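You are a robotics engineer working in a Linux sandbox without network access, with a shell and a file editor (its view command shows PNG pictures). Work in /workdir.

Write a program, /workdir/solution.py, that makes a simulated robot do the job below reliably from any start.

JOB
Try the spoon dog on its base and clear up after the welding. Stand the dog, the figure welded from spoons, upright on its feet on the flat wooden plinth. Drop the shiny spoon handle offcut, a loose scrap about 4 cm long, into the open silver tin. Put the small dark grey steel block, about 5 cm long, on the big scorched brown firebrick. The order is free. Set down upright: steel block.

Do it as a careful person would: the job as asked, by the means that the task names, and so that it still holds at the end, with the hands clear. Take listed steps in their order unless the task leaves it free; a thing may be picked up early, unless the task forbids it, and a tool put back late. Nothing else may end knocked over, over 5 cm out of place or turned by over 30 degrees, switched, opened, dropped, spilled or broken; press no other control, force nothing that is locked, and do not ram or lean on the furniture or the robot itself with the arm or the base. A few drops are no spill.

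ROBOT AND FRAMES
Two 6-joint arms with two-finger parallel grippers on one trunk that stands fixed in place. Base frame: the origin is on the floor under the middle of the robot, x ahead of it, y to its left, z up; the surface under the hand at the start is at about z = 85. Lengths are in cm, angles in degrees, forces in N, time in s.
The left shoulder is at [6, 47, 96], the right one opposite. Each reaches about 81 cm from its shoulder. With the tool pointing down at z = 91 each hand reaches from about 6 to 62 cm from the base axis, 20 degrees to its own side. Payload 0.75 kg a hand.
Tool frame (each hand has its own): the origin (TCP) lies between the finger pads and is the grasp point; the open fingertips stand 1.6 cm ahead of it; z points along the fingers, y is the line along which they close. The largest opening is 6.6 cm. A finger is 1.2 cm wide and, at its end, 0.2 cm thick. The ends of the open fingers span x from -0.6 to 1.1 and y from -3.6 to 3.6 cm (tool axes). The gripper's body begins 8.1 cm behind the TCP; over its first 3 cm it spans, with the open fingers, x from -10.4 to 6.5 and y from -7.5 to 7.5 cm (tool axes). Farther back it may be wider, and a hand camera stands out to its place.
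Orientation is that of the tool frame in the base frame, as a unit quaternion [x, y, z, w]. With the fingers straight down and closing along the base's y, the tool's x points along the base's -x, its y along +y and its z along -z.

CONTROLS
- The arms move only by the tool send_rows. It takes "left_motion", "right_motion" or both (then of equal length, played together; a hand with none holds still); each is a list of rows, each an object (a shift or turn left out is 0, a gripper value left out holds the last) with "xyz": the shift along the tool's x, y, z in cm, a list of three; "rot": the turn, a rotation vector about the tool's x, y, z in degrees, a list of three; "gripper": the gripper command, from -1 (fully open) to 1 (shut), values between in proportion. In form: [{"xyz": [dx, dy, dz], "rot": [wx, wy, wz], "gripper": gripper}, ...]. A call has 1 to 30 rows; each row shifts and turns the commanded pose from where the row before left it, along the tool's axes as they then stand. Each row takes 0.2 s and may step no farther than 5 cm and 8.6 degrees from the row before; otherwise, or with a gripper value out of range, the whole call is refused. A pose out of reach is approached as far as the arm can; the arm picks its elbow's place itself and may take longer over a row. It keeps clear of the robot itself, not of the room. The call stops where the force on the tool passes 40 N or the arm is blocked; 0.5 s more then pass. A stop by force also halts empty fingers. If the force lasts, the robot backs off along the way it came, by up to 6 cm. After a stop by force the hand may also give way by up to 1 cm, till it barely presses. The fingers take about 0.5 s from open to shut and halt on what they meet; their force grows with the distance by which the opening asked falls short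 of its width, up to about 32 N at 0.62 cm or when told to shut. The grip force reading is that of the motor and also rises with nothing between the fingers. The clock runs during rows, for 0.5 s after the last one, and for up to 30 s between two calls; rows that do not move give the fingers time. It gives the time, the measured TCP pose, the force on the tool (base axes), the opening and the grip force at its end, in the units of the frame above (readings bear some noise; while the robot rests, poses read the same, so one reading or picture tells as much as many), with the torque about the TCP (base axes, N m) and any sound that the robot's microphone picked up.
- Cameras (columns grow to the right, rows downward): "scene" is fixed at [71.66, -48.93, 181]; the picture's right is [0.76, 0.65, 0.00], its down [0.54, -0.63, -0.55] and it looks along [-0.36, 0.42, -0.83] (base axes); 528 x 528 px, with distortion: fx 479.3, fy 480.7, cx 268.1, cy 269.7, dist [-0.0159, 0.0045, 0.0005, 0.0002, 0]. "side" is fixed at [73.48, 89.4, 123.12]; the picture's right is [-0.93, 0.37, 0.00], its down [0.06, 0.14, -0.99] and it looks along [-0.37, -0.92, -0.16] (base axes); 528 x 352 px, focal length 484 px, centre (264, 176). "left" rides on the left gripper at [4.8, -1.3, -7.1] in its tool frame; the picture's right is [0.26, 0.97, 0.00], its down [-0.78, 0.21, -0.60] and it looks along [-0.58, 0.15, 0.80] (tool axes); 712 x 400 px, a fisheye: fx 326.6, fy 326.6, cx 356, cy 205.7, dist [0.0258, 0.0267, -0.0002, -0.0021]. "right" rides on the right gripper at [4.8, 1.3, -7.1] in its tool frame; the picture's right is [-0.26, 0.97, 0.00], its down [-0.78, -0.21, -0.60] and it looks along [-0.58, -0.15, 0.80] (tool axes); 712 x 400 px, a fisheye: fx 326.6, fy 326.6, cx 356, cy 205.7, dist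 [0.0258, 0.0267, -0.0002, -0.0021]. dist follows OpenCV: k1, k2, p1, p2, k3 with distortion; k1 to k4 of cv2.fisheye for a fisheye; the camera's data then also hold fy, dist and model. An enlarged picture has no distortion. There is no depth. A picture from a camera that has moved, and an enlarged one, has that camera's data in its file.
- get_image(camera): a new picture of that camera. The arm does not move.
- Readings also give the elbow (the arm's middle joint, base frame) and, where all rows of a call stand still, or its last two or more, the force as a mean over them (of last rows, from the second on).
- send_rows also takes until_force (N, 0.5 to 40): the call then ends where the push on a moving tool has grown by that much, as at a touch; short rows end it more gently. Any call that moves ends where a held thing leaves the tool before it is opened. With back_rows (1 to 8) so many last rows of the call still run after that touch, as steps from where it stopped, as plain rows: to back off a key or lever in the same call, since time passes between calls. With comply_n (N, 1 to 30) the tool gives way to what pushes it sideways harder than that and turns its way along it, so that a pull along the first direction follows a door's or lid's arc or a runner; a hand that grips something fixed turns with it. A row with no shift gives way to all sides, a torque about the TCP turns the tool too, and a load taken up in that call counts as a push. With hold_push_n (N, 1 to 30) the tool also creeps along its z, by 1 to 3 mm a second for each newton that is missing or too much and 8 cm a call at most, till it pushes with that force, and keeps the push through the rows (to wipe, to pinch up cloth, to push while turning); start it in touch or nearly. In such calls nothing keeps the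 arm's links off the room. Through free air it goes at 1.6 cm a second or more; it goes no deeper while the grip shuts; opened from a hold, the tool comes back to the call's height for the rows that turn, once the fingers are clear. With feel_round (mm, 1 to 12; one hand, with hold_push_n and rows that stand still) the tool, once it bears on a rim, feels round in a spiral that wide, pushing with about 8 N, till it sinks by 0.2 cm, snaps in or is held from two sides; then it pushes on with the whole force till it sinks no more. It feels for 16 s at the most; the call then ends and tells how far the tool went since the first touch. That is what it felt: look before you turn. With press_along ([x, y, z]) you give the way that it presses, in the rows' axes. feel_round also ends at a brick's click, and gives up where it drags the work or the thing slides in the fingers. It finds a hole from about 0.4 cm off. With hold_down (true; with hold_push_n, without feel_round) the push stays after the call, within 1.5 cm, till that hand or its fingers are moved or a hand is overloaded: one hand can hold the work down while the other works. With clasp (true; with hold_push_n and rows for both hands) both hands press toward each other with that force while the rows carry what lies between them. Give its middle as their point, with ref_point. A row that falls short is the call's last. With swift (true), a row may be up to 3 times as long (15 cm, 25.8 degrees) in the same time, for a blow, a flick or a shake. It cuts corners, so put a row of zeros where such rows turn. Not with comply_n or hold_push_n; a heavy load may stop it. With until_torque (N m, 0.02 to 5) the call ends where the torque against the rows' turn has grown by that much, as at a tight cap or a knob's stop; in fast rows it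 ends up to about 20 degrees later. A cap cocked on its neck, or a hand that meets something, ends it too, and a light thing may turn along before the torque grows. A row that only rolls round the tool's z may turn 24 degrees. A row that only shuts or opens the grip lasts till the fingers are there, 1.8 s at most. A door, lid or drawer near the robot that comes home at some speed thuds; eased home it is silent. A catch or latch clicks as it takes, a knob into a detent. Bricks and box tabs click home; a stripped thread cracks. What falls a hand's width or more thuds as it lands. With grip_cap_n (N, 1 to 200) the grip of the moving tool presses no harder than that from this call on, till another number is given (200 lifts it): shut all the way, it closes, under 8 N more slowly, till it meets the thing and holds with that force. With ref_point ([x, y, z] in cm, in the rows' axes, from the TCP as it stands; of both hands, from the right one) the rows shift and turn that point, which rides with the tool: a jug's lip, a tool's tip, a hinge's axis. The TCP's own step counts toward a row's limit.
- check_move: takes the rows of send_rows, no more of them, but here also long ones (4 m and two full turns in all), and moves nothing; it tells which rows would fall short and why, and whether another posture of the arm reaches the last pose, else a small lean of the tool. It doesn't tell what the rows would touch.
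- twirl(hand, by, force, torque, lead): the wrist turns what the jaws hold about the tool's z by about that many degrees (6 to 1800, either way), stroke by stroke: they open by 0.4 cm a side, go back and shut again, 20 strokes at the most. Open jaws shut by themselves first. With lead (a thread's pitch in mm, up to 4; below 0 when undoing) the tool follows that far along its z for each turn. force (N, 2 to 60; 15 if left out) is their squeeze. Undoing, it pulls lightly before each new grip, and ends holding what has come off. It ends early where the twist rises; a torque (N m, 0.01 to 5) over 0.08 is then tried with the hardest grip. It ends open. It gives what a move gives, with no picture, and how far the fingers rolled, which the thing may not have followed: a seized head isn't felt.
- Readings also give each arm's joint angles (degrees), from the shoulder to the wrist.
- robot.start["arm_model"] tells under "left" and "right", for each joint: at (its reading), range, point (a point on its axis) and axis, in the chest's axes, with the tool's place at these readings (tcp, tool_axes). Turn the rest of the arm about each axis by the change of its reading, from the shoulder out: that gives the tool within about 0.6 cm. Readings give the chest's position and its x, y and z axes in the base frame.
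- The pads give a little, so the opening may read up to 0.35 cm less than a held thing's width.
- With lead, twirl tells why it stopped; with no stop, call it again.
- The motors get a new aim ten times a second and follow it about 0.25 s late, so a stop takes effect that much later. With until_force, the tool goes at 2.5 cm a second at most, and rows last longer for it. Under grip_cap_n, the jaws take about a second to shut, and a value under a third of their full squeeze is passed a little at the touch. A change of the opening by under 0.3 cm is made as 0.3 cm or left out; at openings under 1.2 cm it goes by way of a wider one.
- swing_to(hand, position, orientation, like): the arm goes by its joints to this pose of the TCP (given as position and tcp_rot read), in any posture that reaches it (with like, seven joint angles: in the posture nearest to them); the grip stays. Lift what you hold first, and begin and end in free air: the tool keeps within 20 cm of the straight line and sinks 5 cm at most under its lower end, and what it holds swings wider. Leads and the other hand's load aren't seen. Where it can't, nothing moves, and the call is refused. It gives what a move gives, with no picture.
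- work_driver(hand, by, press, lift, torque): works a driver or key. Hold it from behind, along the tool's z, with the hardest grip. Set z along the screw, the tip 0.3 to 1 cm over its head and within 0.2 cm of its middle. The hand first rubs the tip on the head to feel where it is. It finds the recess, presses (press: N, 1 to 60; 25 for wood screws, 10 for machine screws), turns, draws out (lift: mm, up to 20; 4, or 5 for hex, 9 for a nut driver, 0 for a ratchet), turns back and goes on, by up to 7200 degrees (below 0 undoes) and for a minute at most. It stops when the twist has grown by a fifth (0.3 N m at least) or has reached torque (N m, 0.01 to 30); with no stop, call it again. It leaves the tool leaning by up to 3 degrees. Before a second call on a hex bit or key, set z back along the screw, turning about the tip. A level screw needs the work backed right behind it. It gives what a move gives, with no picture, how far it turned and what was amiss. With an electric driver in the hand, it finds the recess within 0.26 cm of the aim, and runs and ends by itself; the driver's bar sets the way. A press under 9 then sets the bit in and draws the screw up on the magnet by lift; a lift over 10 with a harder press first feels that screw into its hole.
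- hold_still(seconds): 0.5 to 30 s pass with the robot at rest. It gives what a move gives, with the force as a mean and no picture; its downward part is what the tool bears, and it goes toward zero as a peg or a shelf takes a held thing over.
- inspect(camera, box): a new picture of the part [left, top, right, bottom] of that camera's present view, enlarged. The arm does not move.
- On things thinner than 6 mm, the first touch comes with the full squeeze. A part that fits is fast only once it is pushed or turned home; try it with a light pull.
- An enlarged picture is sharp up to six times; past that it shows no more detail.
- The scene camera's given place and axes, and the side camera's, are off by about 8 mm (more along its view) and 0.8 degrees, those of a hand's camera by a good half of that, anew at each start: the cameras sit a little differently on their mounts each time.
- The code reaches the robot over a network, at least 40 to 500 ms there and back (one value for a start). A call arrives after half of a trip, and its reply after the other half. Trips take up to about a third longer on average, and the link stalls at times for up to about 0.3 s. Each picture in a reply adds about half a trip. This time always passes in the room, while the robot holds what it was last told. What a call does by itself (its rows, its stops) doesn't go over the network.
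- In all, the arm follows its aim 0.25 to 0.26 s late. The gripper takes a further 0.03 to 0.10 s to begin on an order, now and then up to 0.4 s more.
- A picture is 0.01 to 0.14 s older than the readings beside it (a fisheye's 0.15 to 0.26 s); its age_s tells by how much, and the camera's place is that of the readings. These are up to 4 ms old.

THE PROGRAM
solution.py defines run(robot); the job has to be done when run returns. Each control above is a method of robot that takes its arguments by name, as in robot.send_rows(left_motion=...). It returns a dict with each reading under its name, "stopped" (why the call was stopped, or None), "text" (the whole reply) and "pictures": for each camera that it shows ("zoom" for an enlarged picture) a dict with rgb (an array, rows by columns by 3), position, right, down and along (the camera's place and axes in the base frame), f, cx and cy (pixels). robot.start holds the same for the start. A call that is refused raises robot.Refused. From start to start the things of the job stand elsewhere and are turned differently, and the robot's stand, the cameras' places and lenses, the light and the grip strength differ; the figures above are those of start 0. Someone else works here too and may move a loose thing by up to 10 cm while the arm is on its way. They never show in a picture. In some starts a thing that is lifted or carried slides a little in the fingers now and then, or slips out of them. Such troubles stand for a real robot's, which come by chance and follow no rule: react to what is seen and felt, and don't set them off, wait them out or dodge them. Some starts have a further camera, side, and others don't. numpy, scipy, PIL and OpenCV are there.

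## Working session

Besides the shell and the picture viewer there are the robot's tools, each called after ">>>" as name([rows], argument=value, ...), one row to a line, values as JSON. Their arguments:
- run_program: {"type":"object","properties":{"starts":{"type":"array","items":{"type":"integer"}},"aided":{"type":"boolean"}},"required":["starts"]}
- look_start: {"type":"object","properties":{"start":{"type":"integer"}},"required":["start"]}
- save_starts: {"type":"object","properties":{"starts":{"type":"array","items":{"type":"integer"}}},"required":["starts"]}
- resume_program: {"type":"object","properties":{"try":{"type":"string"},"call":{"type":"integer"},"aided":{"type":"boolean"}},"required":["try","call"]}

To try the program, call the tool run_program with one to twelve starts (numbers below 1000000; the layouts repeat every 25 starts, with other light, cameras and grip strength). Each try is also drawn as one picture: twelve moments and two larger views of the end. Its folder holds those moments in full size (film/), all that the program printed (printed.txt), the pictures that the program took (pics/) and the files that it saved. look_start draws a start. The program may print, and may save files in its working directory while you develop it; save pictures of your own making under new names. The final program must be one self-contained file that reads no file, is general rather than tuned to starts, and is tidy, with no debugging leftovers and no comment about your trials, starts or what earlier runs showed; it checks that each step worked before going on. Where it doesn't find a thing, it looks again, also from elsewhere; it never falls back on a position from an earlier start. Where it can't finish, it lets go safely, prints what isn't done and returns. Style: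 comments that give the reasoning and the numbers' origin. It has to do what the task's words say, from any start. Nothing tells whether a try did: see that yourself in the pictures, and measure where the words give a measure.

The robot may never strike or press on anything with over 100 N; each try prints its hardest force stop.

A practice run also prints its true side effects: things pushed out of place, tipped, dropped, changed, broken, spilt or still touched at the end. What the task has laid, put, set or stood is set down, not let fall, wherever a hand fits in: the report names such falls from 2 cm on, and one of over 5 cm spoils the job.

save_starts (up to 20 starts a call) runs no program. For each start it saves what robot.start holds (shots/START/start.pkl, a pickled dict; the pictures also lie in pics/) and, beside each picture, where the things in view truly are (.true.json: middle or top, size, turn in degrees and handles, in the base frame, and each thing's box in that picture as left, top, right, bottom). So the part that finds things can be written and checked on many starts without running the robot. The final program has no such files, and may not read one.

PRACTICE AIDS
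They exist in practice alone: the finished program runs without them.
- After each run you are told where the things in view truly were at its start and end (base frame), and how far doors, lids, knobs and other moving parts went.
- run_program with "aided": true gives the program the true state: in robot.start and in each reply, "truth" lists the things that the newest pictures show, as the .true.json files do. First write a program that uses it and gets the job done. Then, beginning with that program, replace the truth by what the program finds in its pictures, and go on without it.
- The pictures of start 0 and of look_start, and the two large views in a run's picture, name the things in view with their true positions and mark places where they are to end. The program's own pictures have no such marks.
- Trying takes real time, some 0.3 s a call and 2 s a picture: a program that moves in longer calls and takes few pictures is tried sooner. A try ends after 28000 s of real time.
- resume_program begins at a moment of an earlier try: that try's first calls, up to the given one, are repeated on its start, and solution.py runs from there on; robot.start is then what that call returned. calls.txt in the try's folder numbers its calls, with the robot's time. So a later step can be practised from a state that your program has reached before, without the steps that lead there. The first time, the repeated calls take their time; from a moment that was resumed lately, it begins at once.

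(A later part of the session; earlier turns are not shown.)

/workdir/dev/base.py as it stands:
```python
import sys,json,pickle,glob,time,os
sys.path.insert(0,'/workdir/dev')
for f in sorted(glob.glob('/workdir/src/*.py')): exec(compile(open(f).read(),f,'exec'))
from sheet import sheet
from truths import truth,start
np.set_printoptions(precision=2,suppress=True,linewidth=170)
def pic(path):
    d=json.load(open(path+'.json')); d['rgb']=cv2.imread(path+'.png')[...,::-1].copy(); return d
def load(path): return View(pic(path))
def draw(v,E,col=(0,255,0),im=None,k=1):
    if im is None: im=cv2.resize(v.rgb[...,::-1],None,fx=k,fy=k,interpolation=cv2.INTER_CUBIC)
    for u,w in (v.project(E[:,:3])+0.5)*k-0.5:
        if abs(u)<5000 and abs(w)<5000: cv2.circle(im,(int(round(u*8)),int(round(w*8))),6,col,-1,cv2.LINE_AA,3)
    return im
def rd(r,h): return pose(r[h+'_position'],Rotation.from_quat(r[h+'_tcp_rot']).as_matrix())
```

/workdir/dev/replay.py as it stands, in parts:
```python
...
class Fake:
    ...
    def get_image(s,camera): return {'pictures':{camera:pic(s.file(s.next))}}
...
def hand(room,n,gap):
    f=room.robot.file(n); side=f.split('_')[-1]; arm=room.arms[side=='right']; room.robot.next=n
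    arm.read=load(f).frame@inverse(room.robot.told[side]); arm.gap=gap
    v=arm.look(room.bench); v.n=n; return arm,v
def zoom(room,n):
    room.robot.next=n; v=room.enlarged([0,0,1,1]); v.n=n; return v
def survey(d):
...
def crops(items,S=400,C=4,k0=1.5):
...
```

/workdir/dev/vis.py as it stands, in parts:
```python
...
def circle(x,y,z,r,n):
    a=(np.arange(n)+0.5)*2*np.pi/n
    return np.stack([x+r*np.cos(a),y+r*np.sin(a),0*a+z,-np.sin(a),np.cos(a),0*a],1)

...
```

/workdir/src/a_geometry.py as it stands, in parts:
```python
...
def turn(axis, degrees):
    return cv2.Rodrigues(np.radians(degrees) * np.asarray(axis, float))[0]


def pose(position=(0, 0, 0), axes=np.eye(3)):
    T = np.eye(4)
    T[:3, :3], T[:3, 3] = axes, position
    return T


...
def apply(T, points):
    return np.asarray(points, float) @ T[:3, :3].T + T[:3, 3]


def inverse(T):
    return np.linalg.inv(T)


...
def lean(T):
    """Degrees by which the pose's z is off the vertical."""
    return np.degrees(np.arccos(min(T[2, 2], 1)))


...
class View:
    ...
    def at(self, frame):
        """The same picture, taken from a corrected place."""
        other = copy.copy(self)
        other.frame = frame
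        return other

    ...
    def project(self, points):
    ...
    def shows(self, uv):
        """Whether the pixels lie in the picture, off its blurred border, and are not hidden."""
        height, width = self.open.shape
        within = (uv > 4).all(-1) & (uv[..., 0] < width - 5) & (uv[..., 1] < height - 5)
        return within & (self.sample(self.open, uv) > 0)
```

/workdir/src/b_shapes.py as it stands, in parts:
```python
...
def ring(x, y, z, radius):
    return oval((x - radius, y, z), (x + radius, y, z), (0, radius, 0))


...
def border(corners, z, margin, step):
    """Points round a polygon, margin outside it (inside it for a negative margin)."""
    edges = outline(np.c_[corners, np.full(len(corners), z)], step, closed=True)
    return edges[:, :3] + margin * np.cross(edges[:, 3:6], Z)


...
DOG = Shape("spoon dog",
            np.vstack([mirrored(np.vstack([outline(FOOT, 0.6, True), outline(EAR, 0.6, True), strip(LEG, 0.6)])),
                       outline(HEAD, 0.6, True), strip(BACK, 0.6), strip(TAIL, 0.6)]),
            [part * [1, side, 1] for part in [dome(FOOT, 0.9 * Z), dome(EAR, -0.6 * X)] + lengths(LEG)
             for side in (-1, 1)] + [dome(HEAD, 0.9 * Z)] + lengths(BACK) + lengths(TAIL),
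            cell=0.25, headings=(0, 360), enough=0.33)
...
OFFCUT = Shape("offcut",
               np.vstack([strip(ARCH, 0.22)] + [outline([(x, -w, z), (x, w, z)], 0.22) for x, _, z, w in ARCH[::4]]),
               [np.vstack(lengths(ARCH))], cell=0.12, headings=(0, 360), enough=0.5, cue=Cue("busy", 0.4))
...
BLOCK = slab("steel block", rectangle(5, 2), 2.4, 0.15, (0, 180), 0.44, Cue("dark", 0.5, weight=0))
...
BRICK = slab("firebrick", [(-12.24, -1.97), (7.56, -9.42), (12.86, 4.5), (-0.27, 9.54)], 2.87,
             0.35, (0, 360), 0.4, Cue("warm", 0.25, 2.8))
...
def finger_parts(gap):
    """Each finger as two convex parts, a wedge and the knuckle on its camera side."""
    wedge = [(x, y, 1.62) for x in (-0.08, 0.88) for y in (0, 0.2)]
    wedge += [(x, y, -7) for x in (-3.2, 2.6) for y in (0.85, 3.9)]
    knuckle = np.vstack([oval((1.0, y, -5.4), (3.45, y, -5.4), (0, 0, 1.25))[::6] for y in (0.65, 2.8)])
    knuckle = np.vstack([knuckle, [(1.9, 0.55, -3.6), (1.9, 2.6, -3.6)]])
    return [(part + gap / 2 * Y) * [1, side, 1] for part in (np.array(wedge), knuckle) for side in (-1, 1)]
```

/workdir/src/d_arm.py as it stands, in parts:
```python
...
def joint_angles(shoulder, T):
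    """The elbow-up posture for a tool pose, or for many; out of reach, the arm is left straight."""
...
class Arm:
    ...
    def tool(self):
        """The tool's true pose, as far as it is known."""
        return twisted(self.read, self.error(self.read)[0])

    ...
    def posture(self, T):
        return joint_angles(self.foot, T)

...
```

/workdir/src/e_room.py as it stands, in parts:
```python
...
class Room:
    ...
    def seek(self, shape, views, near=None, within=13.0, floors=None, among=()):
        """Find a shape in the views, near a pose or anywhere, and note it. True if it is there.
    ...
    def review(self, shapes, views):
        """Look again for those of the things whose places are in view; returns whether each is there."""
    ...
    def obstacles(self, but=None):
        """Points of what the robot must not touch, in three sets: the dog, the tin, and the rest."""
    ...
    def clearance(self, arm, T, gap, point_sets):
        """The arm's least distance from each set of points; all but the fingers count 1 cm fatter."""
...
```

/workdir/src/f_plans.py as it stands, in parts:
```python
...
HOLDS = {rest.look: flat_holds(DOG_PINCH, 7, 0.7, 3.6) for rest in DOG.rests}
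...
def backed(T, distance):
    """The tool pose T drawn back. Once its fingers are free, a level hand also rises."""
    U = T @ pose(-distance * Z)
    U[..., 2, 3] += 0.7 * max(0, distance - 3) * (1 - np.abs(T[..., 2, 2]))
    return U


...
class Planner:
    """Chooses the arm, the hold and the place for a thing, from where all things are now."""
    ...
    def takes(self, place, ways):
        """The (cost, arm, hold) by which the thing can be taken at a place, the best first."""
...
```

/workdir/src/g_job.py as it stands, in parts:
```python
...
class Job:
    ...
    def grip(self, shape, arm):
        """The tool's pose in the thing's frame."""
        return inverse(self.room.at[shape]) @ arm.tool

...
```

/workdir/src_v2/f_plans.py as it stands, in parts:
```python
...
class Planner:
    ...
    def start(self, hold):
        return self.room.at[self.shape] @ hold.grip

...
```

View /workdir/view/a.png

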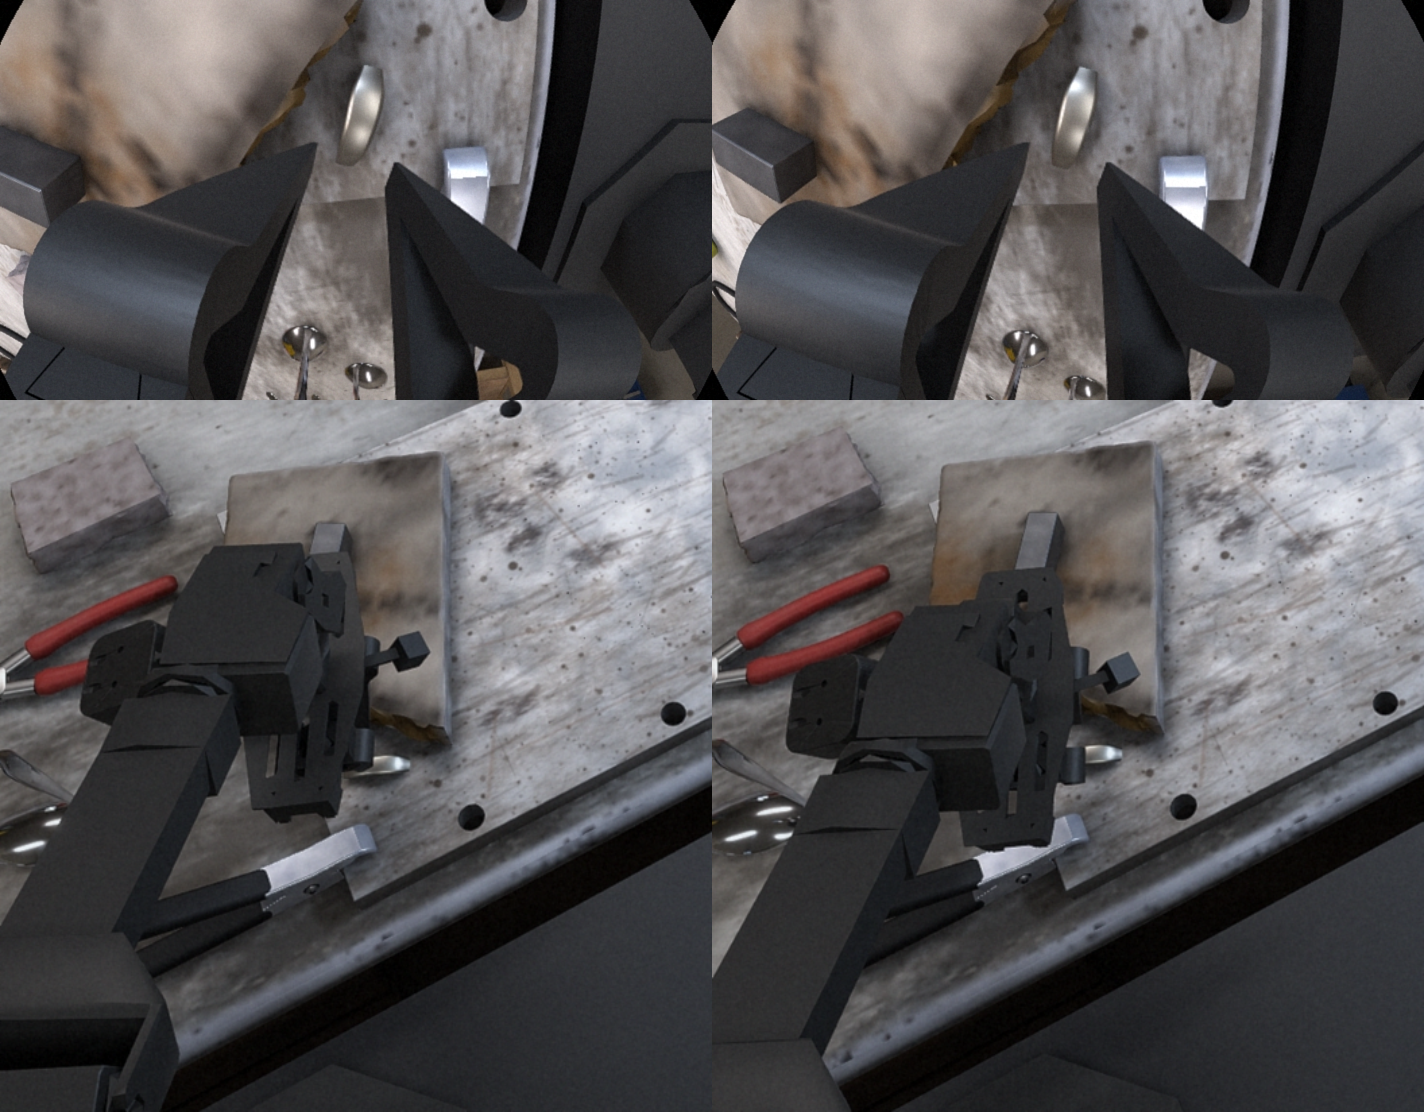

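```bash
cd /workdir/dev && cat > q22.py <<'E'
from replay import *
room,nums=survey('032_start1009'); T0=room.at[BRICK]
for n,m in((101,102),(111,112),(116,117),(119,120),(131,132),(134,135),(137,138)):
    arm,h=hand(room,n,2.3 if n>112 else 5); z=zoom(room,m)
    if n==111:
        room.seek(BLOCK,[z,h],pose((43,33.4,89.87)),floors=[89.87]); room.at[DOG]=pose((38.5,-4,89.5),turn(Z,16))
    if n>=111: room.review([BRICK,OFFCUT,BLOCK],[z,h])
    G=inverse(room.at[OFFCUT])@arm.tool; R=G[:3,:3]
    print(n,'grip',G[:3,3],f'az{np.degrees(np.arctan2(-R[0,1],R[1,1])):.0f} roll{np.degrees(np.arcsin(R[2,1])):.0f} tilt{np.degrees(np.arctan2(-R[2,0],-R[2,2])):.0f}','q',arm.posture(arm.tool).round(),room.at[OFFCUT][:3,3])
    if n in(119,134):
        for d in(0,1.5,3): print('   ',d,room.clearance(arm,backed(arm.tool,d-3),2.3,[apply(room.at[BRICK],BRICK.body),apply(room.at[BLOCK],BLOCK.body)]+list(room.obstacles(OFFCUT))))
    if n==111:
        pl=Planner(room,OFFCUT); here=room.at[OFFCUT]
        for c,a,hd in pl.takes(here,product(room.arms,HOLDS[OFFCUT]))[:8]:
            R=hd.grip[:3,:3]; print('  take',round(c,2),a.side,hd.grip[:3,3],f'az{np.degrees(np.arctan2(-R[0,1],R[1,1])):.0f} roll{np.degrees(np.arcsin(R[2,1])):.0f} tilt{np.degrees(np.arctan2(-R[2,0],-R[2,2])):.0f}',room.clearance(a,here@hd.grip,2.3,pl.obstacles))
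E
python3 q22.py; grep -h "PLAN offcut" ../runs/0{25,26,27,30,31,33}_*/out.txt | awk '{print $4,$5,$6,$7}' | sort | uniq -c; grep -c "STOP" ../runs/0{25,26,27,30,31,33}_*/out.txt | grep -v ":0"; grep -B3 -A1 "STOP" ../runs/0{25,26,27,30,31,33}_*/out.txt | cut -c9-170 | head -60
```

```text
101 grip [-4.18 13.51  6.53] az83 roll0 tilt-0 q [-21.  13.  98.   0.  69.   8.] [28.98 34.75 86.99]
111 grip [-2.54 13.15 12.07] az81 roll1 tilt-0 q [-22.   9.  92.   1.  79.   7.] [29.38 35.7  87.  ]
  take 2.27 left [-0.6   0.    1.92] az180 roll0 tilt-0 [8.   8.   0.41]
  take 2.35 left [-0.09 -0.18  2.08] az-0 roll9 tilt15 [8.  8.  0.7]
  take 2.4 left [-0.09  0.    1.99] az-0 roll0 tilt15 [8.   8.   0.51]
  take 2.4 left [-0.86  0.    1.78] az180 roll0 tilt-15 [8.   8.   0.51]
  take 2.44 left [ 0.2  -0.17  1.91] az-0 roll9 tilt-0 [8.   8.   0.51]
  take 2.44 left [-0.6  -0.17  1.91] az180 roll-9 tilt-0 [8.   8.   0.51]
  take 2.55 left [-0.39  0.    1.98] az-0 roll0 tilt30 [8.   8.   0.65]
  take 2.66 left [-0.13 -0.2   2.08] az-12 roll9 tilt15 [8.   8.   0.87]
116 grip [-0.79 -0.06  8.77] az-179 roll1 tilt0 q [-26. -13. 124.   0.  70. -95.] [29.39 35.67 86.99]
119 grip [-0.63  0.09  5.06] az180 roll-0 tilt0 q [-26. -10. 129.   0.  61. -95.] [29.4  35.66 87.  ]
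    0 [0.29 4.74 8.   8.   0.29]
    1.5 [0.83 6.08 8.   8.   0.83]
    3 [1.15 7.48 8.   8.   1.15]
131 grip [-0.61 -1.26  8.79] az-179 roll-8 tilt0 q [-26. -21. 132.   1.  61. -95.] [29.42 35.7  87.  ]
134 grip [-0.63 -0.52  4.98] az180 roll-9 tilt0 q [-26. -16. 136.   1.  51. -94.] [29.4  35.67 87.  ]
    0 [0.52 6.4  8.   8.   0.52]
    1.5 [1.03 7.76 8.   8.   1.03]
    3 [1.62 8.   8.   8.   1.62]
137 grip [-0.68 -0.2   1.85] az180 roll-9 tilt0 q [-26. -12. 139.   1.  45. -95.] [29.37 35.63 87.  ]
     19 left az-0 roll-9 tilt-0
      1 left az-0 roll0 tilt-0
      3 left az-0 roll9 tilt15
      1 left az180 roll-9 tilt-0
      1 left az180 roll0 tilt-0
      8 left az180 roll0 tilt-15
     11 right az-0 roll-9 tilt15
      2 right az-12 roll-9 tilt30
      1 right az12 roll-9 tilt15
      1 right az180 roll-9 tilt15
../runs/026_start112/out.txt:2
../runs/027_start119/out.txt:3
../runs/030_start211/out.txt:1
026_start112/out.txt-[46]  move True left [ 0.07  0.04 -0.14] 0.3
026_start112/out.txt-[48]   seek steel block True 0.56 2nd 0.37 [25.58 -8.47 86.97] 91 | true [25.32 -8.45 88.2 ] yaw 91 tilt 0
026_start112/out.txt-[49]  shut gap 1.94 33.1
026_start112/out.txt:[50]    STOP [] stopped in row 10 (left hand): the held thing left the tool; the commanded pose is now the measured one
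026_start112/out.txt-[50] travel left False [43.  6. 94.] (5, 1.2) left 22.3 gap 0.0

026_start112/out.txt-[70]  move True left [ 0.04 -0.06 -0.01] 0.4
026_start112/out.txt-[72]   seek steel block True 0.68 2nd 0.25 [24.55 -6.46 86.99] 103 | true [24.35 -6.44 88.2 ] yaw 103 tilt 0
026_start112/out.txt-[73]  shut gap 1.94 32.8
026_start112/out.txt:[74]    STOP [] stopped in row 7 (left hand): the held thing left the tool; the commanded pose is now the measured one
026_start112/out.txt-[74] travel left False [43.  6. 94.] (5, 1.2) left 22.1 gap 0.0

027_start119/out.txt-[70]   seek spoon dog True 0.59 2nd 0.17 [ 36.6  -30.62  89.48] 5  | true [ 36.69 -30.58  98.7 ] yaw 4 tilt 0
027_start119/out.txt-[70] PLAN steel block left az180 roll0 tilt30 cost 2.7 last [45.26  7.92 92.28]
027_start119/out.txt-[71]  open [ 23.86  46.76 113.75]
027_start119/out.txt:[72]    STOP ['right hand out of reach, approached as far as the arm can: row 5 (row 5: joint 5 at its end (1 is at the shoulder); short by 1
027_start119/out.txt-[72] travel right False [ 24. -47. 114.] [44, 46, 57, 47] left 26.4 gap 3.6
027_start119/out.txt:[73]    STOP ['right hand out of reach, approached as far as the arm can: row 3 (row 3: joint 5 at its end (1 is at the shoulder); short by 1
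027_start119/out.txt-[73] travel right False [ 24. -47. 114.] [38, 37, 50, 38] left 26.1 gap 3.6

027_start119/out.txt-[74]  open [ 23.84  46.76 113.79]
027_start119/out.txt-[75] PLAN steel block left az-0 roll0 tilt-15 cost 2.7 last [45.11  8.44 92.05]
027_start119/out.txt-[76]  open [ 24.06  46.83 120.67]
027_start119/out.txt:[77]    STOP ['right hand out of reach, approached as far as the arm can: row 2 (row 2: joint 5 at its end (1 is at the shoulder); short by 0
027_start119/out.txt-[77] travel right False [ 24. -47. 114.] [37, 37, 50, 38] left 25.9 gap 3.6

030_start211/out.txt-[26] travel left True [ 35.  -1. 102.] [48] left 1.1 gap 0.18
030_start211/out.txt-[27]  look left (4, 10) NO FIX
030_start211/out.txt-[28]   in fingers 0.51 [37.11 -2.08 91.79] pitch -7.8 roll 1.7 chg [ 0.37 -0.71  0.44] [ 0.4  0.5 -0.2] | true [ 35.26  -2.   100.2 ] yaw 2 t
030_start211/out.txt:[30]    STOP [] stopped in row 4 (left hand): the held thing left the tool; the commanded pose is now the measured one
030_start211/out.txt-[30]  move False left [-0.19 -0.07  0.09] 0.4
```

```bash
cd /workdir && cat > solution.py <<'E'
def run(robot):
    print(robot.start['text'][:900])
    robot.get_image(camera='left')
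E
```

```text
(no output)
```

>>> resume_program(try="032_start1009", call=111, aided=true)

```text
start 1009: the program ran to its end; ended at 345 s after 1 calls; force stops 1, the hardest at 40 N; side effects: welding plate is still touched; picture: runs/034_start1009/film.png
truly, at the start (base frame, cm): spoon dog middle [43.6, 12.8, 96.2], turned -152.0 degrees; wooden plinth middle [39.5, -8.3, 88.2], turned 166.0 degrees; spoon handle offcut middle [30.4, 34.5, 87.5], turned -112.0 degrees; quench tin middle [66.8, 12.7, 90.7], turned -82.0 degrees; steel block middle [25.5, 25.9, 88.2], turned 27.0 degrees; scorched firebrick middle [41.9, 31.8, 88.5], turned -90.0 degrees; lamp arm middle [51.0, -55.4, 120.1], turned to 0.0 degrees (shut 0.0, open 35.0); earth clamp lever middle [26.3, 45.0, 89.8], turned to -1.0 degrees (shut 0.0, open 22.0); bent spoon leg middle [37.6, 54.5, 91.1], turned -110.0 degrees; earth clamp middle [26.3, 44.6, 86.2], turned -90.0 degrees; bent spoon leg middle [32.9, 61.7, 91.1], turned -80.0 degrees; pliers middle [49.8, 51.1, 85.8], turned 90.0 degrees; lamp head middle [23.8, -41.7, 149.3], turned to 0.0 degrees (shut 0.0, open 60.0); lamp button middle [48.6, -56.2, 86.6], slid to -0.0 (shut 0.0, open 0.4); broken firebrick middle [59.9, 46.0, 86.5], turned -90.0 degrees; teaspoon middle [39.9, 73.5, 85.4], turned -93.0 degrees
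truly, at the end (base frame, cm): spoon dog middle [39.4, -5.1, 98.7], turned -161.0 degrees; wooden plinth middle [39.5, -8.3, 88.2], turned 166.0 degrees; spoon handle offcut middle [30.4, 34.5, 87.5], turned -112.0 degrees; quench tin middle [66.8, 12.7, 90.7], turned -82.0 degrees; steel block middle [43.7, 32.4, 91.1], turned 60.0 degrees; scorched firebrick middle [41.9, 31.8, 88.5], turned -90.0 degrees; earth clamp lever middle [26.3, 45.0, 89.8], turned to -1.1 degrees (shut 0.0, open 22.0); earth clamp middle [26.3, 44.6, 86.2], turned -90.0 degrees; bent spoon leg middle [37.6, 54.5, 91.1], turned -110.0 degrees; pliers middle [49.8, 51.1, 85.8], turned 90.0 degrees; bent spoon leg middle [32.9, 61.7, 91.1], turned -80.0 degrees; welding plate middle [38.8, 9.7, 86.0], turned -90.0 degrees; lamp arm middle [51.0, -55.4, 120.1], turned to 0.0 degrees (shut 0.0, open 35.0); broken firebrick middle [59.9, 46.0, 86.5], turned -90.0 degrees; lamp head middle [23.8, -41.7, 149.3], turned to 0.0 degrees (shut 0.0, open 60.0); top bench drawer middle [43.0, 65.2, 71.5], slid to 0.0 (shut 0.0, open 38.0)
truly, parts that move: lamp arm turns from 0 (shut) to 35 (open) degrees: 0 at the start, 0 to 0 on the way, 0 at the end; earth clamp lever turns from 0 (shut) to 22 (open) degrees: -1 at the start, -1.1 to -1 on the way, -1.1 at the end; lamp head turns from 0 (shut) to 60 (open) degrees: 0 at the start, 0 to 0 on the way, 0 at the end; lamp button slides from 0 (shut) to 4 (open) mm: -0 at the start, -0 to -0 on the way, -0 at the end; top bench drawer slides from 0 (shut) to 380 (open) mm: 0 at the start, 0 to 0 on the way, 0 at the end
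t: 344.0
left_position: [30.37, 35.0, 88.88]
left_tcp_rot: [-0.57, 0.817, -0.075, 0.045]
left_force: [-0.5, -1.1, 7.9]
left_mean force: [0.24, -0.68, 7.48]
left_moment: [0.08, 0.35, 0.01]
left_finger_gap: 2.34
left_grip_force: 0.2
left_joint angles: [26.5, -11.7, 0.0, 138.7, -0.4, 42.9, 96.5]
left_elbow: [5.8, 47.1, 126.61]
right_position: [24.51, -47.95, 113.84]
right_tcp_rot: [-0.012, 1.0, -0.004, -0.012]
right_force: [-0.2, -0.4, -0.5]
right_mean force: [0.02, -0.13, -0.06]
right_moment: [0.01, 0.01, 0.0]
right_finger_gap: 6.59
right_grip_force: 0.0
right_joint angles: [-2.3, -29.7, 0.0, 102.6, -0.6, 108.4, -3.9]
right_elbow: [-3.69, -46.6, 125.02]
left joints allow a turn about the tool's z of: [270.0, -70.0]
chest position: [0.01, -0.02, 96.0]
chest axes: [[1.0, 0.0, 0.0], [0.0, 1.0, 0.0], [0.0, 0.0, 1.0]]
stops so far: 1, the hardest at 40 N
```

```bash
cd /workdir/dev && ls ../runs/034_start1009/pics; cat > q23.py <<'E'
from replay import *
room,nums=survey('032_start1009')
for n,m in((101,102),(111,112),(116,117),(119,120)):
    arm,h=hand(room,n,2.3 if n>112 else 5); print(n,arm.read[:3,3],arm.tool[:3,3],joint_angles(arm.shoulder,arm.read).round(1),arm.ways)
print('mount',(inverse(room.robot.told['left'])@arm.mount)[:3,3])
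T=pose([30.37,35.0,88.88],Rotation.from_quat([-0.57,0.817,-0.075,0.045]).as_matrix()); arm.read=T
print('stop predicted',arm.tool[:3,3],joint_angles(arm.shoulder,T).round(1),'lean',180-lean(arm.tool), 'tips',apply(arm.tool,np.vstack(finger_parts(2.34)))[:,2].min())
room.robot.files+= [f[:-4] for f in glob.glob('../runs/034_start1009/pics/*left.png') if '000' not in os.path.basename(f)]
f=room.robot.files[-1]; room.robot.file=lambda n:f
arm,h=hand(room,0,2.34); print(arm.located,arm.read[:3,3],arm.tool[:3,3],'tips',apply(arm.tool,np.vstack(finger_parts(2.34)))[:,2].min(), inverse(room.at[OFFCUT])@arm.tool)
cv2.imwrite('../view/a.png',h.rgb[...,::-1])
E
python3 q23.py
```

```text
138_left.json
138_left.png
101 [44.03 32.12 93.51] [43.06 33.53 93.52] [-21.4  12.7  97.7   0.2  68.7   6.2] [0. 0. 0. 0. 0. 0.]
111 [43.57 31.98 99.06] [42.57 33.39 99.07] [-22.5   9.   91.8   1.5  78.    5.4] [0. 0. 0. 0. 0. 0.]
116 [30.64 35.01 95.71] [29.62 36.43 95.77] [-25.8 -12.6 123.8  -0.2  68.3 -96.8] [0. 0. 0. 0. 0. 0.]
119 [30.73 34.81 92.02] [29.71 36.22 92.07] [-26.3  -9.8 128.8   0.2  59.3 -96.3] [0. 0. 0. 0. 0. 0.]
mount [ 0.2  -0.39 -0.01]
stop predicted [29.36 36.38 88.85] [-26.5 -11.8 138.7   0.6  43.1 -96.7] lean 8.720068368731404 tips 87.044443219943
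True [30.44 34.92 88.9 ] [29.42 36.33 88.85] tips 87.0419709686267 [[ 1.    0.01 -0.   -1.63]
 [ 0.01 -0.99  0.15 -0.19]
 [-0.   -0.15 -0.99  1.86]
 [ 0.    0.    0.    1.  ]]
```

View /workdir/view/a.png

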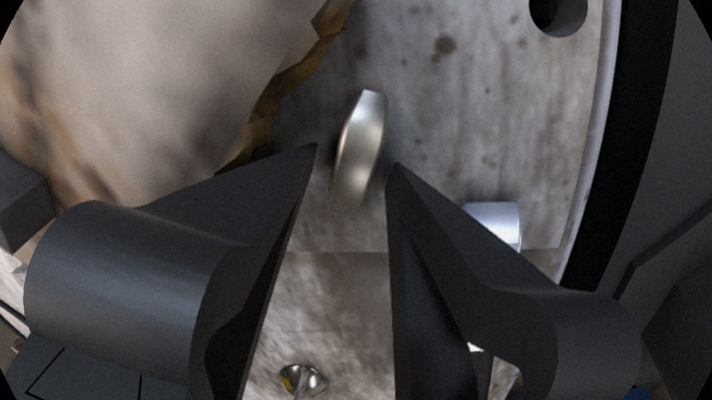

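>>> resume_program(try="032_start1009", call=98, aided=true)

```text
start 1009: the program ran to its end; ended at 316 s after 1 calls; force stops 0; side effects: firebrick is still touched; picture: runs/035_start1009/film.png
truly, at the start (base frame, cm): spoon dog middle [43.6, 12.8, 96.2], turned -152.0 degrees; wooden plinth middle [39.5, -8.3, 88.2], turned 166.0 degrees; spoon handle offcut middle [30.4, 34.5, 87.5], turned -112.0 degrees; quench tin middle [66.8, 12.7, 90.7], turned -82.0 degrees; steel block middle [25.5, 25.9, 88.2], turned 27.0 degrees; scorched firebrick middle [41.9, 31.8, 88.5], turned -90.0 degrees; lamp arm middle [51.0, -55.4, 120.1], turned to 0.0 degrees (shut 0.0, open 35.0); earth clamp lever middle [26.3, 45.0, 89.8], turned to -1.0 degrees (shut 0.0, open 22.0); bent spoon leg middle [37.6, 54.5, 91.1], turned -110.0 degrees; earth clamp middle [26.3, 44.6, 86.2], turned -90.0 degrees; bent spoon leg middle [32.9, 61.7, 91.1], turned -80.0 degrees; pliers middle [49.8, 51.1, 85.8], turned 90.0 degrees; lamp head middle [23.8, -41.7, 149.3], turned to 0.0 degrees (shut 0.0, open 60.0); lamp button middle [48.6, -56.2, 86.6], slid to -0.0 (shut 0.0, open 0.4); broken firebrick middle [59.9, 46.0, 86.5], turned -90.0 degrees; teaspoon middle [39.9, 73.5, 85.4], turned -93.0 degrees
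truly, at the end (base frame, cm): spoon dog middle [39.4, -5.1, 98.7], turned -161.0 degrees; wooden plinth middle [39.5, -8.3, 88.2], turned 166.0 degrees; spoon handle offcut middle [30.4, 34.5, 87.5], turned -112.0 degrees; quench tin middle [66.8, 12.7, 90.7], turned -82.0 degrees; steel block middle [43.6, 32.4, 91.1], turned 60.0 degrees; scorched firebrick middle [41.9, 31.8, 88.5], turned -90.0 degrees; earth clamp lever middle [26.3, 45.0, 89.8], turned to -1.0 degrees (shut 0.0, open 22.0); earth clamp middle [26.3, 44.6, 86.2], turned -90.0 degrees; bent spoon leg middle [37.6, 54.5, 91.1], turned -110.0 degrees; pliers middle [49.8, 51.1, 85.8], turned 90.0 degrees; bent spoon leg middle [32.9, 61.7, 91.1], turned -80.0 degrees; welding plate middle [38.8, 9.7, 86.0], turned -90.0 degrees; lamp arm middle [51.0, -55.4, 120.1], turned to 0.0 degrees (shut 0.0, open 35.0); broken firebrick middle [59.9, 46.0, 86.5], turned -90.0 degrees; lamp head middle [23.8, -41.7, 149.3], turned to 0.0 degrees (shut 0.0, open 60.0); top bench drawer middle [43.0, 65.2, 71.5], slid to 0.0 (shut 0.0, open 38.0)
truly, parts that move: lamp arm turns from 0 (shut) to 35 (open) degrees: 0 at the start, 0 to 0 on the way, 0 at the end; earth clamp lever turns from 0 (shut) to 22 (open) degrees: -1 at the start, -1 to -1 on the way, -1 at the end; lamp head turns from 0 (shut) to 60 (open) degrees: 0 at the start, 0 to 0 on the way, 0 at the end; lamp button slides from 0 (shut) to 4 (open) mm: -0 at the start, -0 to -0 on the way, -0 at the end; top bench drawer slides from 0 (shut) to 380 (open) mm: 0 at the start, 0 to 0 on the way, 0 at the end
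t: 314.7
left_position: [30.59, 35.05, 89.09]
left_tcp_rot: [-0.573, 0.82, -0.011, 0.004]
left_force: [-4.6, 2.2, 17.4]
left_mean force: [-3.86, 2.46, 16.75]
left_moment: [-0.07, 0.12, -0.09]
left_finger_gap: 2.24
left_grip_force: 0.2
left_joint angles: [25.7, -6.6, 0.0, 132.1, 0.4, 53.1, 95.4]
left_elbow: [8.2, 45.9, 126.51]
right_position: [24.51, -47.95, 113.84]
right_tcp_rot: [-0.012, 1.0, -0.004, -0.012]
right_force: [-0.2, -0.3, -0.5]
right_mean force: [0.02, -0.1, -0.06]
right_moment: [0.01, 0.01, -0.01]
right_finger_gap: 6.59
right_grip_force: 0.0
right_joint angles: [-2.3, -29.7, 0.0, 102.6, -0.6, 108.4, -3.9]
right_elbow: [-3.69, -46.6, 125.02]
left joints allow a turn about the tool's z of: [270.0, -80.0]
chest position: [-0.01, -0.02, 96.0]
chest axes: [[1.0, 0.0, 0.0003], [0.0, 1.0, 0.0], [-0.0003, 0.0, 1.0]]
```

```bash
cd /workdir/dev && cat > q23.py <<'E'
from replay import *
room,nums=survey('032_start1009'); T0=room.at[BRICK]
for n,m in((101,102),(111,112),(116,117),(119,120)):
    arm,h=hand(room,n,2.3 if n>112 else 5)
    if n>112: room.review([OFFCUT],[zoom(room,m),h])
f=[f[:-4] for f in glob.glob('../runs/035_start1009/pics/*left.png')][0]; room.robot.file=lambda n:f
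arm,h=hand(room,0,2.24); print(arm.located,arm.tool[:3,3],(inverse(room.at[OFFCUT])@arm.tool)[:3,3])
dense=apply(T0,border(BRICK.footprint,BRICK.height,0,.05)); 
print('touch: sparse',room.clearance(arm,arm.tool,2.24,[apply(T0,BRICK.body),dense,dense])[:2])
here=room.at[OFFCUT]; out=[]
for hd in HOLDS[OFFCUT][:180]:
    R=hd.grip[:3,:3]; c=room.clearance(arm,here@hd.grip,2.3,[apply(T0,BRICK.body),dense,room.obstacles(OFFCUT)[2]])
    if hd.cost<1.9 and c[2]>.25: out.append((hd.cost,f'{hd.cost:.2f} x{hd.grip[0,3]:.1f} az{np.degrees(np.arctan2(-R[0,1],R[1,1])):.0f} roll{np.degrees(np.arcsin(R[2,1])):.0f} tilt{np.degrees(np.arctan2(-R[2,0],-R[2,2])):.0f} {c}'))
print('\n'.join(o[1] for o in sorted(out)))
crops([(h,BRICK,T0,'')],S=900,C=1)
E
python3 q23.py
```

```text
True [29.62 36.38 89.14] [-0.75 -0.06  2.14]
touch: sparse [0.57 0.35]
0.00 x-0.6 az180 roll0 tilt-0 [0.39 0.17 0.39]
0.36 x0.2 az-0 roll9 tilt-0 [0.5  0.39 0.5 ]
0.36 x-0.6 az180 roll-9 tilt-0 [0.5  0.51 0.5 ]
0.38 x-0.1 az-0 roll0 tilt15 [0.49 0.33 0.49]
0.38 x-0.9 az180 roll0 tilt-15 [0.49 0.41 0.49]
0.41 x-0.6 az168 roll0 tilt-0 [0.29 0.22 0.29]
0.41 x0.2 az-12 roll0 tilt-0 [0.26 0.15 0.26]
0.73 x-0.1 az-0 roll9 tilt15 [0.69 0.68 0.69]
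0.73 x0.5 az-0 roll9 tilt-15 [0.27 0.11 0.27]
0.74 x-0.3 az180 roll-9 tilt15 [0.41 0.26 0.41]
0.74 x-0.9 az180 roll-9 tilt-15 [0.9  0.75 0.44]
0.75 x-0.4 az-0 roll0 tilt30 [0.63 0.57 0.63]
0.76 x0.1 az180 roll-9 tilt-0 [0.5  0.29 0.5 ]
0.77 x-0.6 az168 roll-9 tilt-0 [0.73 0.6  0.73]
0.77 x0.2 az-12 roll9 tilt-0 [0.56 0.53 0.56]
0.77 x0.2 az12 roll9 tilt-0 [0.57 0.35 0.57]
0.77 x-0.6 az-168 roll-9 tilt-0 [0.67 0.52 0.67]
0.78 x-0.1 az-12 roll0 tilt15 [0.4  0.37 0.4 ]
0.78 x-0.1 az12 roll0 tilt15 [0.38 0.38 0.38]
0.78 x-0.8 az168 roll0 tilt-15 [0.4 0.4 0.4]
1.11 x-0.4 az-0 roll-9 tilt30 [0.34 0.26 0.34]
1.11 x-0.4 az-0 roll9 tilt30 [0.98 0.92 0.98]
1.14 x0.6 az-0 roll9 tilt15 [0.62 0.46 0.62]
1.14 x-0.2 az180 roll-9 tilt-15 [0.62 0.52 0.55]
1.14 x-0.3 az168 roll-9 tilt15 [0.43 0.39 0.43]
1.14 x-0.1 az-12 roll9 tilt15 [0.86 0.79 0.86]
1.14 x-0.1 az12 roll-9 tilt15 [0.33 0.1  0.33]
1.14 x-0.1 az12 roll9 tilt15 [0.83 0.68 0.83]
1.14 x0.4 az-12 roll9 tilt-15 [0.43 0.29 0.43]
1.14 x-0.3 az-168 roll-9 tilt15 [0.43 0.22 0.43]
1.14 x-0.9 az-168 roll9 tilt-15 [0.33 0.24 0.33]
1.15 x0.3 az-0 roll0 tilt30 [0.4  0.33 0.4 ]
1.15 x-0.4 az180 roll0 tilt-30 [0.48 0.39 0.39]
1.16 x-0.4 az-12 roll0 tilt30 [0.55 0.55 0.55]
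1.16 x-0.4 az12 roll0 tilt30 [0.88 0.68 0.88]
1.16 x-1.1 az168 roll0 tilt-30 [0.55 0.55 0.55]
1.17 x0.1 az168 roll-9 tilt-0 [0.41 0.36 0.41]
1.17 x0.9 az-12 roll9 tilt-0 [0.41 0.3  0.41]
1.17 x0.9 az12 roll9 tilt-0 [0.31 0.15 0.31]
1.17 x0.1 az-168 roll-9 tilt-0 [0.31 0.31 0.31]
1.18 x0.6 az12 roll0 tilt15 [0.38 0.15 0.38]
1.18 x-0.1 az-168 roll0 tilt-15 [0.41 0.28 0.41]
1.51 x0.3 az-0 roll9 tilt30 [0.76 0.67 0.76]
1.51 x-0.4 az180 roll-9 tilt-30 [0.76 0.72 0.35]
1.52 x-0.1 az168 roll-9 tilt30 [0.34 0.13 0.34]
1.52 x-0.3 az12 roll9 tilt30 [1.02 0.95 0.46]
1.52 x-0.4 az-12 roll9 tilt30 [1.01 1.01 0.85]
1.52 x-0.4 az12 roll-9 tilt30 [0.49 0.42 0.49]
1.52 x-1.1 az168 roll-9 tilt-30 [1.01 1.01 0.42]
1.54 x-0.2 az168 roll-9 tilt-15 [0.56 0.56 0.56]
1.54 x0.4 az168 roll-9 tilt15 [0.36 0.19 0.36]
1.54 x0.6 az-12 roll9 tilt15 [0.56 0.54 0.56]
1.54 x0.6 az12 roll9 tilt15 [0.48 0.47 0.48]
1.54 x-0.1 az-168 roll-9 tilt-15 [0.72 0.58 0.51]
1.56 x-0.4 az168 roll0 tilt-30 [0.27 0.27 0.27]
1.56 x0.3 az-12 roll0 tilt30 [0.27 0.27 0.27]
1.56 x0.3 az12 roll0 tilt30 [0.56 0.46 0.56]
```

View /workdir/view/a.png

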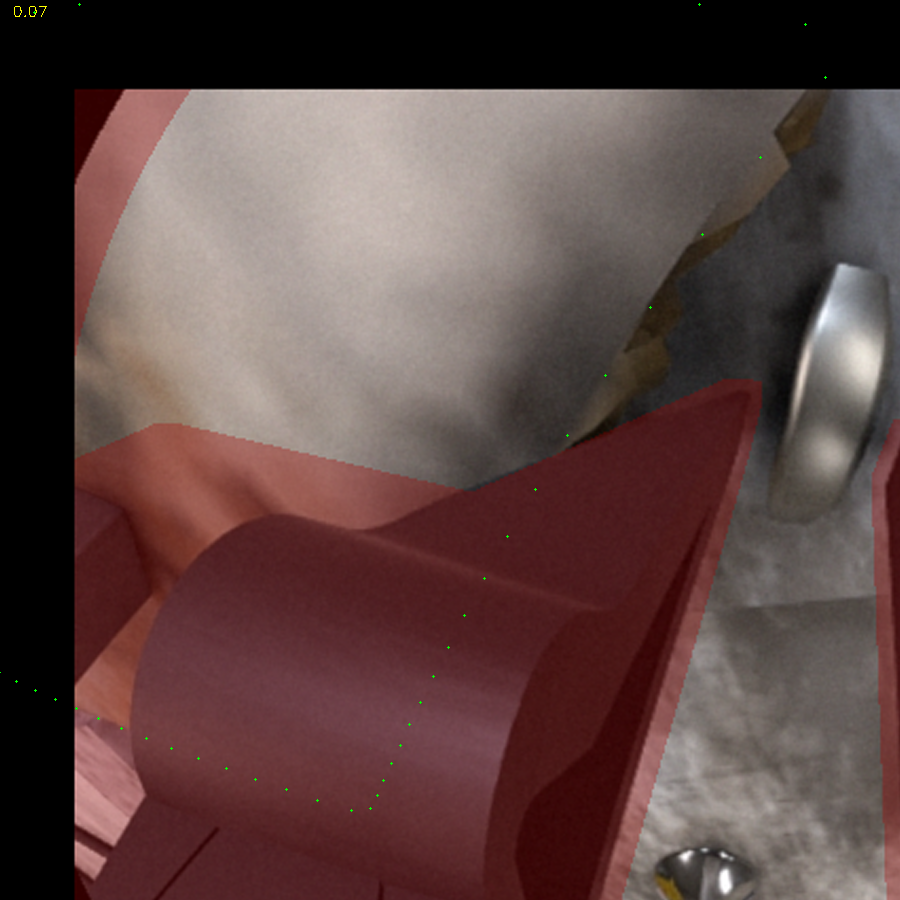

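```bash
cd /workdir && cat dev/ed.py | head -30 && cat dev/p5.py && cat dev/p1.py
```

```text
def edit(p,*pairs):
    p='/workdir/'+p; s=open(p).read()
    for a,b in pairs:
        if isinstance(a,tuple):
            i=s.index(a[0]); j=s.index(a[1],i) if a[1] else len(s); s=s[:i]+b+s[j:]
        else:
            assert s.count(a)==1,(p,a,s.count(a)); s=s.replace(a,b)
    open(p,'w').write(s)
from p1 import *
# heights at which loads are carried
def report(room,shape,leg,job):
    A=room.at[shape]@leg.hold.grip; B=job.over_end(shape,leg,leg.hold.grip); t0=time.time()
    c,way=room.route(leg.arm,A,B,2,shape,leg.hold.grip); t0=time.time()-t0
    if way is None: return 'NOWAY'
    P=np.array([apply(T@inverse(leg.hold.grip),shape.soles) for T in way]); ob=(apply(room.at[TIN if shape is DOG else DOG],(TIN if shape is DOG else DOG).body),room.obstacles(but=shape)[2])
    cl=np.array([room.clearance(leg.arm,T,2,ob) for T in way])
    h=np.array([(p[:,2]-room.ground(p)).min() for p in P]); rear=np.array([p[:,0].mean()-room.bench.rear for p in P])
    return f'n{len(way)} h{h.max():.0f}/{h.mean():.0f} rear{rear[h>2.6].min(initial=99):.0f} dog{cl[:,0].min():.1f}({cl[0,0]:.1f}) low{cl[:,1].min():.1f} {c:.0f}'
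if __name__=='__main__':
  for n in map(int,sys.argv[1:]):
    room=R(n); job=Job.__new__(Job); job.room=room; job.binned=False; t0=time.time(); order=job.order() if "S" not in os.environ else 0; out=[f"{time.time()-t0:.0f}s"]
    for shape in [eval(x) for x in os.environ['S'].split(',')] if 'S' in os.environ else order:
        for k in range(3):
            t0=time.time(); pl=Planner(room,shape)
            try: leg=pl.leg()
            except Trouble: out.append('FAIL '+shape.name); break
            out.append(f'{shape.name[-5:]} {leg.arm.side[0]}{"" if leg.last else " RL"} c{pl.debug:.1f} {time.time()-t0:.0f}s '+report(room,shape,leg,job))
            room.at[shape]=leg.target@inverse(leg.hold.grip)
            if leg.last: break
        if shape is OFFCUT: room.at.pop(OFFCUT)
    print(n,' | '.join(out),flush=True)
from base import *
class A(Arm):
    def __init__(s,side):
        s.side,s.sign=side,1 if side=='left' else -1; s.shoulder=s.foot=np.array([6.,47*s.sign,96]); s.bias=np.zeros(6); s.measured=[]; s.gap=6.6; s.home=s.read=pose((24,47*s.sign,114),DOWN)
class R(Room):
    def __init__(s,n):
        tr=truth(n); tr=tr if isinstance(tr,dict) else {t['name']:t for t in tr}
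        s.upset=None; s.arms=[A('left'),A('right')]; d=np.array(tr['spoon dog']['centre'][:2])
        s.bench=Bench(pose(np.r_[d-(4.85,3.05),87]))
        P=lambda n,z,dy:pose(np.r_[tr[n]['centre'][:2],z],turn(Z,tr[n]['yaw']+dy))
        s.at={DOG:P('spoon dog',87,180),PLINTH:P('wooden plinth',87,0),TIN:P('quench tin',85,0),BLOCK:P('steel block',87,90),
              BRICK:pose(np.r_[d+(-1.7,19.05),87]),OFFCUT:pose(np.r_[d+(-13.15,21.75),87],turn(Z,68))}
def describe(h):
    R=h.grip[:3,:3]
    if abs(R[2,1])>.8: return f'dir{np.degrees(np.arctan2(R[1,2],R[0,2])):4.0f} cam{"head" if R[0,0]>0 else "tail"}'
    return f'az{np.degrees(np.arctan2(-R[0,1],R[1,1])):4.0f} roll{np.degrees(np.arcsin(R[2,1])):4.0f} tilt{np.degrees(np.arctan2(-R[2,0],-R[2,2])):4.0f}'
if __name__=='__main__':
  for n in map(int,sys.argv[1:]):
    room=R(n)
    for shape in [eval(x) for x in os.environ.get("S","OFFCUT,BLOCK,DOG").split(",")]:
        for k in range(3):
            t0=time.time(); pl=Planner(room,shape)
            try: leg=pl.leg()
            except Trouble as e: print(n,e,round(time.time()-t0,1)); break
            O=leg.target@inverse(leg.hold.grip)
            rel=inverse(room.at[BASES[shape]])@O
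            print(f'{n:2} {shape.name[-6:]:6} {leg.arm.side:5}',describe(leg.hold),f'cost {pl.debug:.1f}','->' if leg.last else 'RELAY',(rel if leg.last else O)[:3,3].round(1),round(heading(rel if leg.last else O)),leg.arm.posture(leg.target)[3:].round(),f'{time.time()-t0:.1f}s')
            room.at[shape]=O
            if leg.last: break
        if shape is OFFCUT: room.at.pop(OFFCUT)
```

```bash
cd /workdir/dev && cat > q24.py <<'E'
from replay import *
room,nums=survey('032_start1004'); print(nums)
V=[]
for n,t in nums:
    if t!='zoom':
        arm,h=hand(room,n,2.3 if n>=83 else 3.6)
        if n>=83: V.append(h); print(n,arm.located,arm.tool[:3,3])
    elif n>=83: V.append(zoom(room,n))
pickle.dump((room.at and {s.name:T for s,T in room.at.items()},room.bench.plate,V,room.first),open('/tmp/v1004.pkl','wb'))
hole=apply(room.bench.plate,(-13.95,20.6,0)); print(hole)
ims=[]
for v in V:
    c=v.project(hole)
    if not v.shows(c[None])[0]: continue
    S=360; rad=3*v.focal[0]/np.linalg.norm(hole-v.eye); k=S/(2*rad)
    M=np.array([[k,0,S/2-k*c[0]],[0,k,S/2-k*c[1]]]); im=cv2.warpAffine(v.rgb[...,::-1].copy(),M,(S,S),flags=cv2.INTER_CUBIC)
    for u in v.project(ring(*hole,.8)[::4])@M[:,:2].T+M[:,2]: cv2.circle(im,tuple(u.astype(int)),1,(0,255,0),-1)
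    cv2.putText(im,f'{v.n} {np.round(v.eye-hole)}',(4,16),0,.5,(0,255,255),1); ims.append(im)
C=4; ims=ims[:12]
while len(ims)%C: ims.append(ims[0]*0)
cv2.imwrite('../view/a.png',np.vstack([np.hstack(ims[i:i+C]) for i in range(0,len(ims),C)]))
E
python3 q24.py
```

```text
[(20, 'left'), (21, 'zoom'), (23, 'left'), (24, 'zoom'), (27, 'left'), (28, 'zoom'), (32, 'left'), (33, 'zoom'), (42, 'left'), (43, 'zoom'), (48, 'left'), (49, 'zoom'), (52, 'left'), (53, 'zoom'), (55, 'left'), (56, 'zoom'), (60, 'left'), (61, 'zoom'), (65, 'left'), (66, 'zoom'), (70, 'left'), (71, 'zoom'), (76, 'left'), (77, 'zoom'), (83, 'left'), (84, 'zoom'), (89, 'zoom'), (90, 'zoom'), (91, 'zoom'), (92, 'zoom'), (93, 'zoom'), (94, 'zoom'), (97, 'left'), (100, 'left'), (103, 'left'), (106, 'left'), (108, 'left'), (111, 'left'), (113, 'left'), (116, 'left'), (118, 'left'), (122, 'right'), (125, 'right'), (127, 'right'), (130, 'zoom'), (131, 'zoom'), (132, 'zoom'), (133, 'zoom'), (134, 'zoom'), (135, 'zoom'), (136, 'zoom'), (137, 'zoom'), (138, 'zoom'), (139, 'zoom'), (140, 'zoom'), (141, 'zoom'), (143, 'right'), (147, 'left'), (149, 'left'), (153, 'right'), (157, 'left'), (159, 'left'), (161, 'left'), (165, 'right'), (168, 'left'), (171, 'left'), (173, 'left'), (177, 'right'), (179, 'zoom'), (180, 'zoom'), (181, 'zoom'), (182, 'zoom'), (183, 'zoom'), (184, 'zoom')]
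83 True [29.33 37.42 95.73]
97 True [ 22.89  27.42 113.24]
100 True [ 29.4   39.03 113.01]
103 True [ 27.49  15.37 113.13]
106 True [ 22.77  27.04 112.94]
108 True [ 29.45  39.34 113.06]
111 True [ 27.43  15.27 113.21]
113 True [ 39.44  25.28 112.86]
116 True [ 35.7    7.81 113.2 ]
118 True [ 51.45  27.21 112.83]
122 True [ 22.14  -1.51 113.13]
125 True [ 29.12 -10.51 112.87]
127 True [ 46.32  -7.21 113.3 ]
143 True [ 22.2   -1.76 113.02]
147 True [ 22.91  27.26 113.01]
149 True [ 27.39  15.19 113.16]
153 True [ 22.21  -1.6  113.06]
157 True [ 23.1   27.22 113.19]
159 True [ 27.43  15.51 113.19]
161 True [ 29.61  39.15 112.85]
165 True [ 29.67 -10.9  113.3 ]
168 True [ 39.4   25.37 113.07]
171 True [ 35.61   8.   113.15]
173 True [ 51.53  27.01 112.62]
177 True [ 46.4   -7.4  113.01]
[25.61 31.92 87.  ]
```

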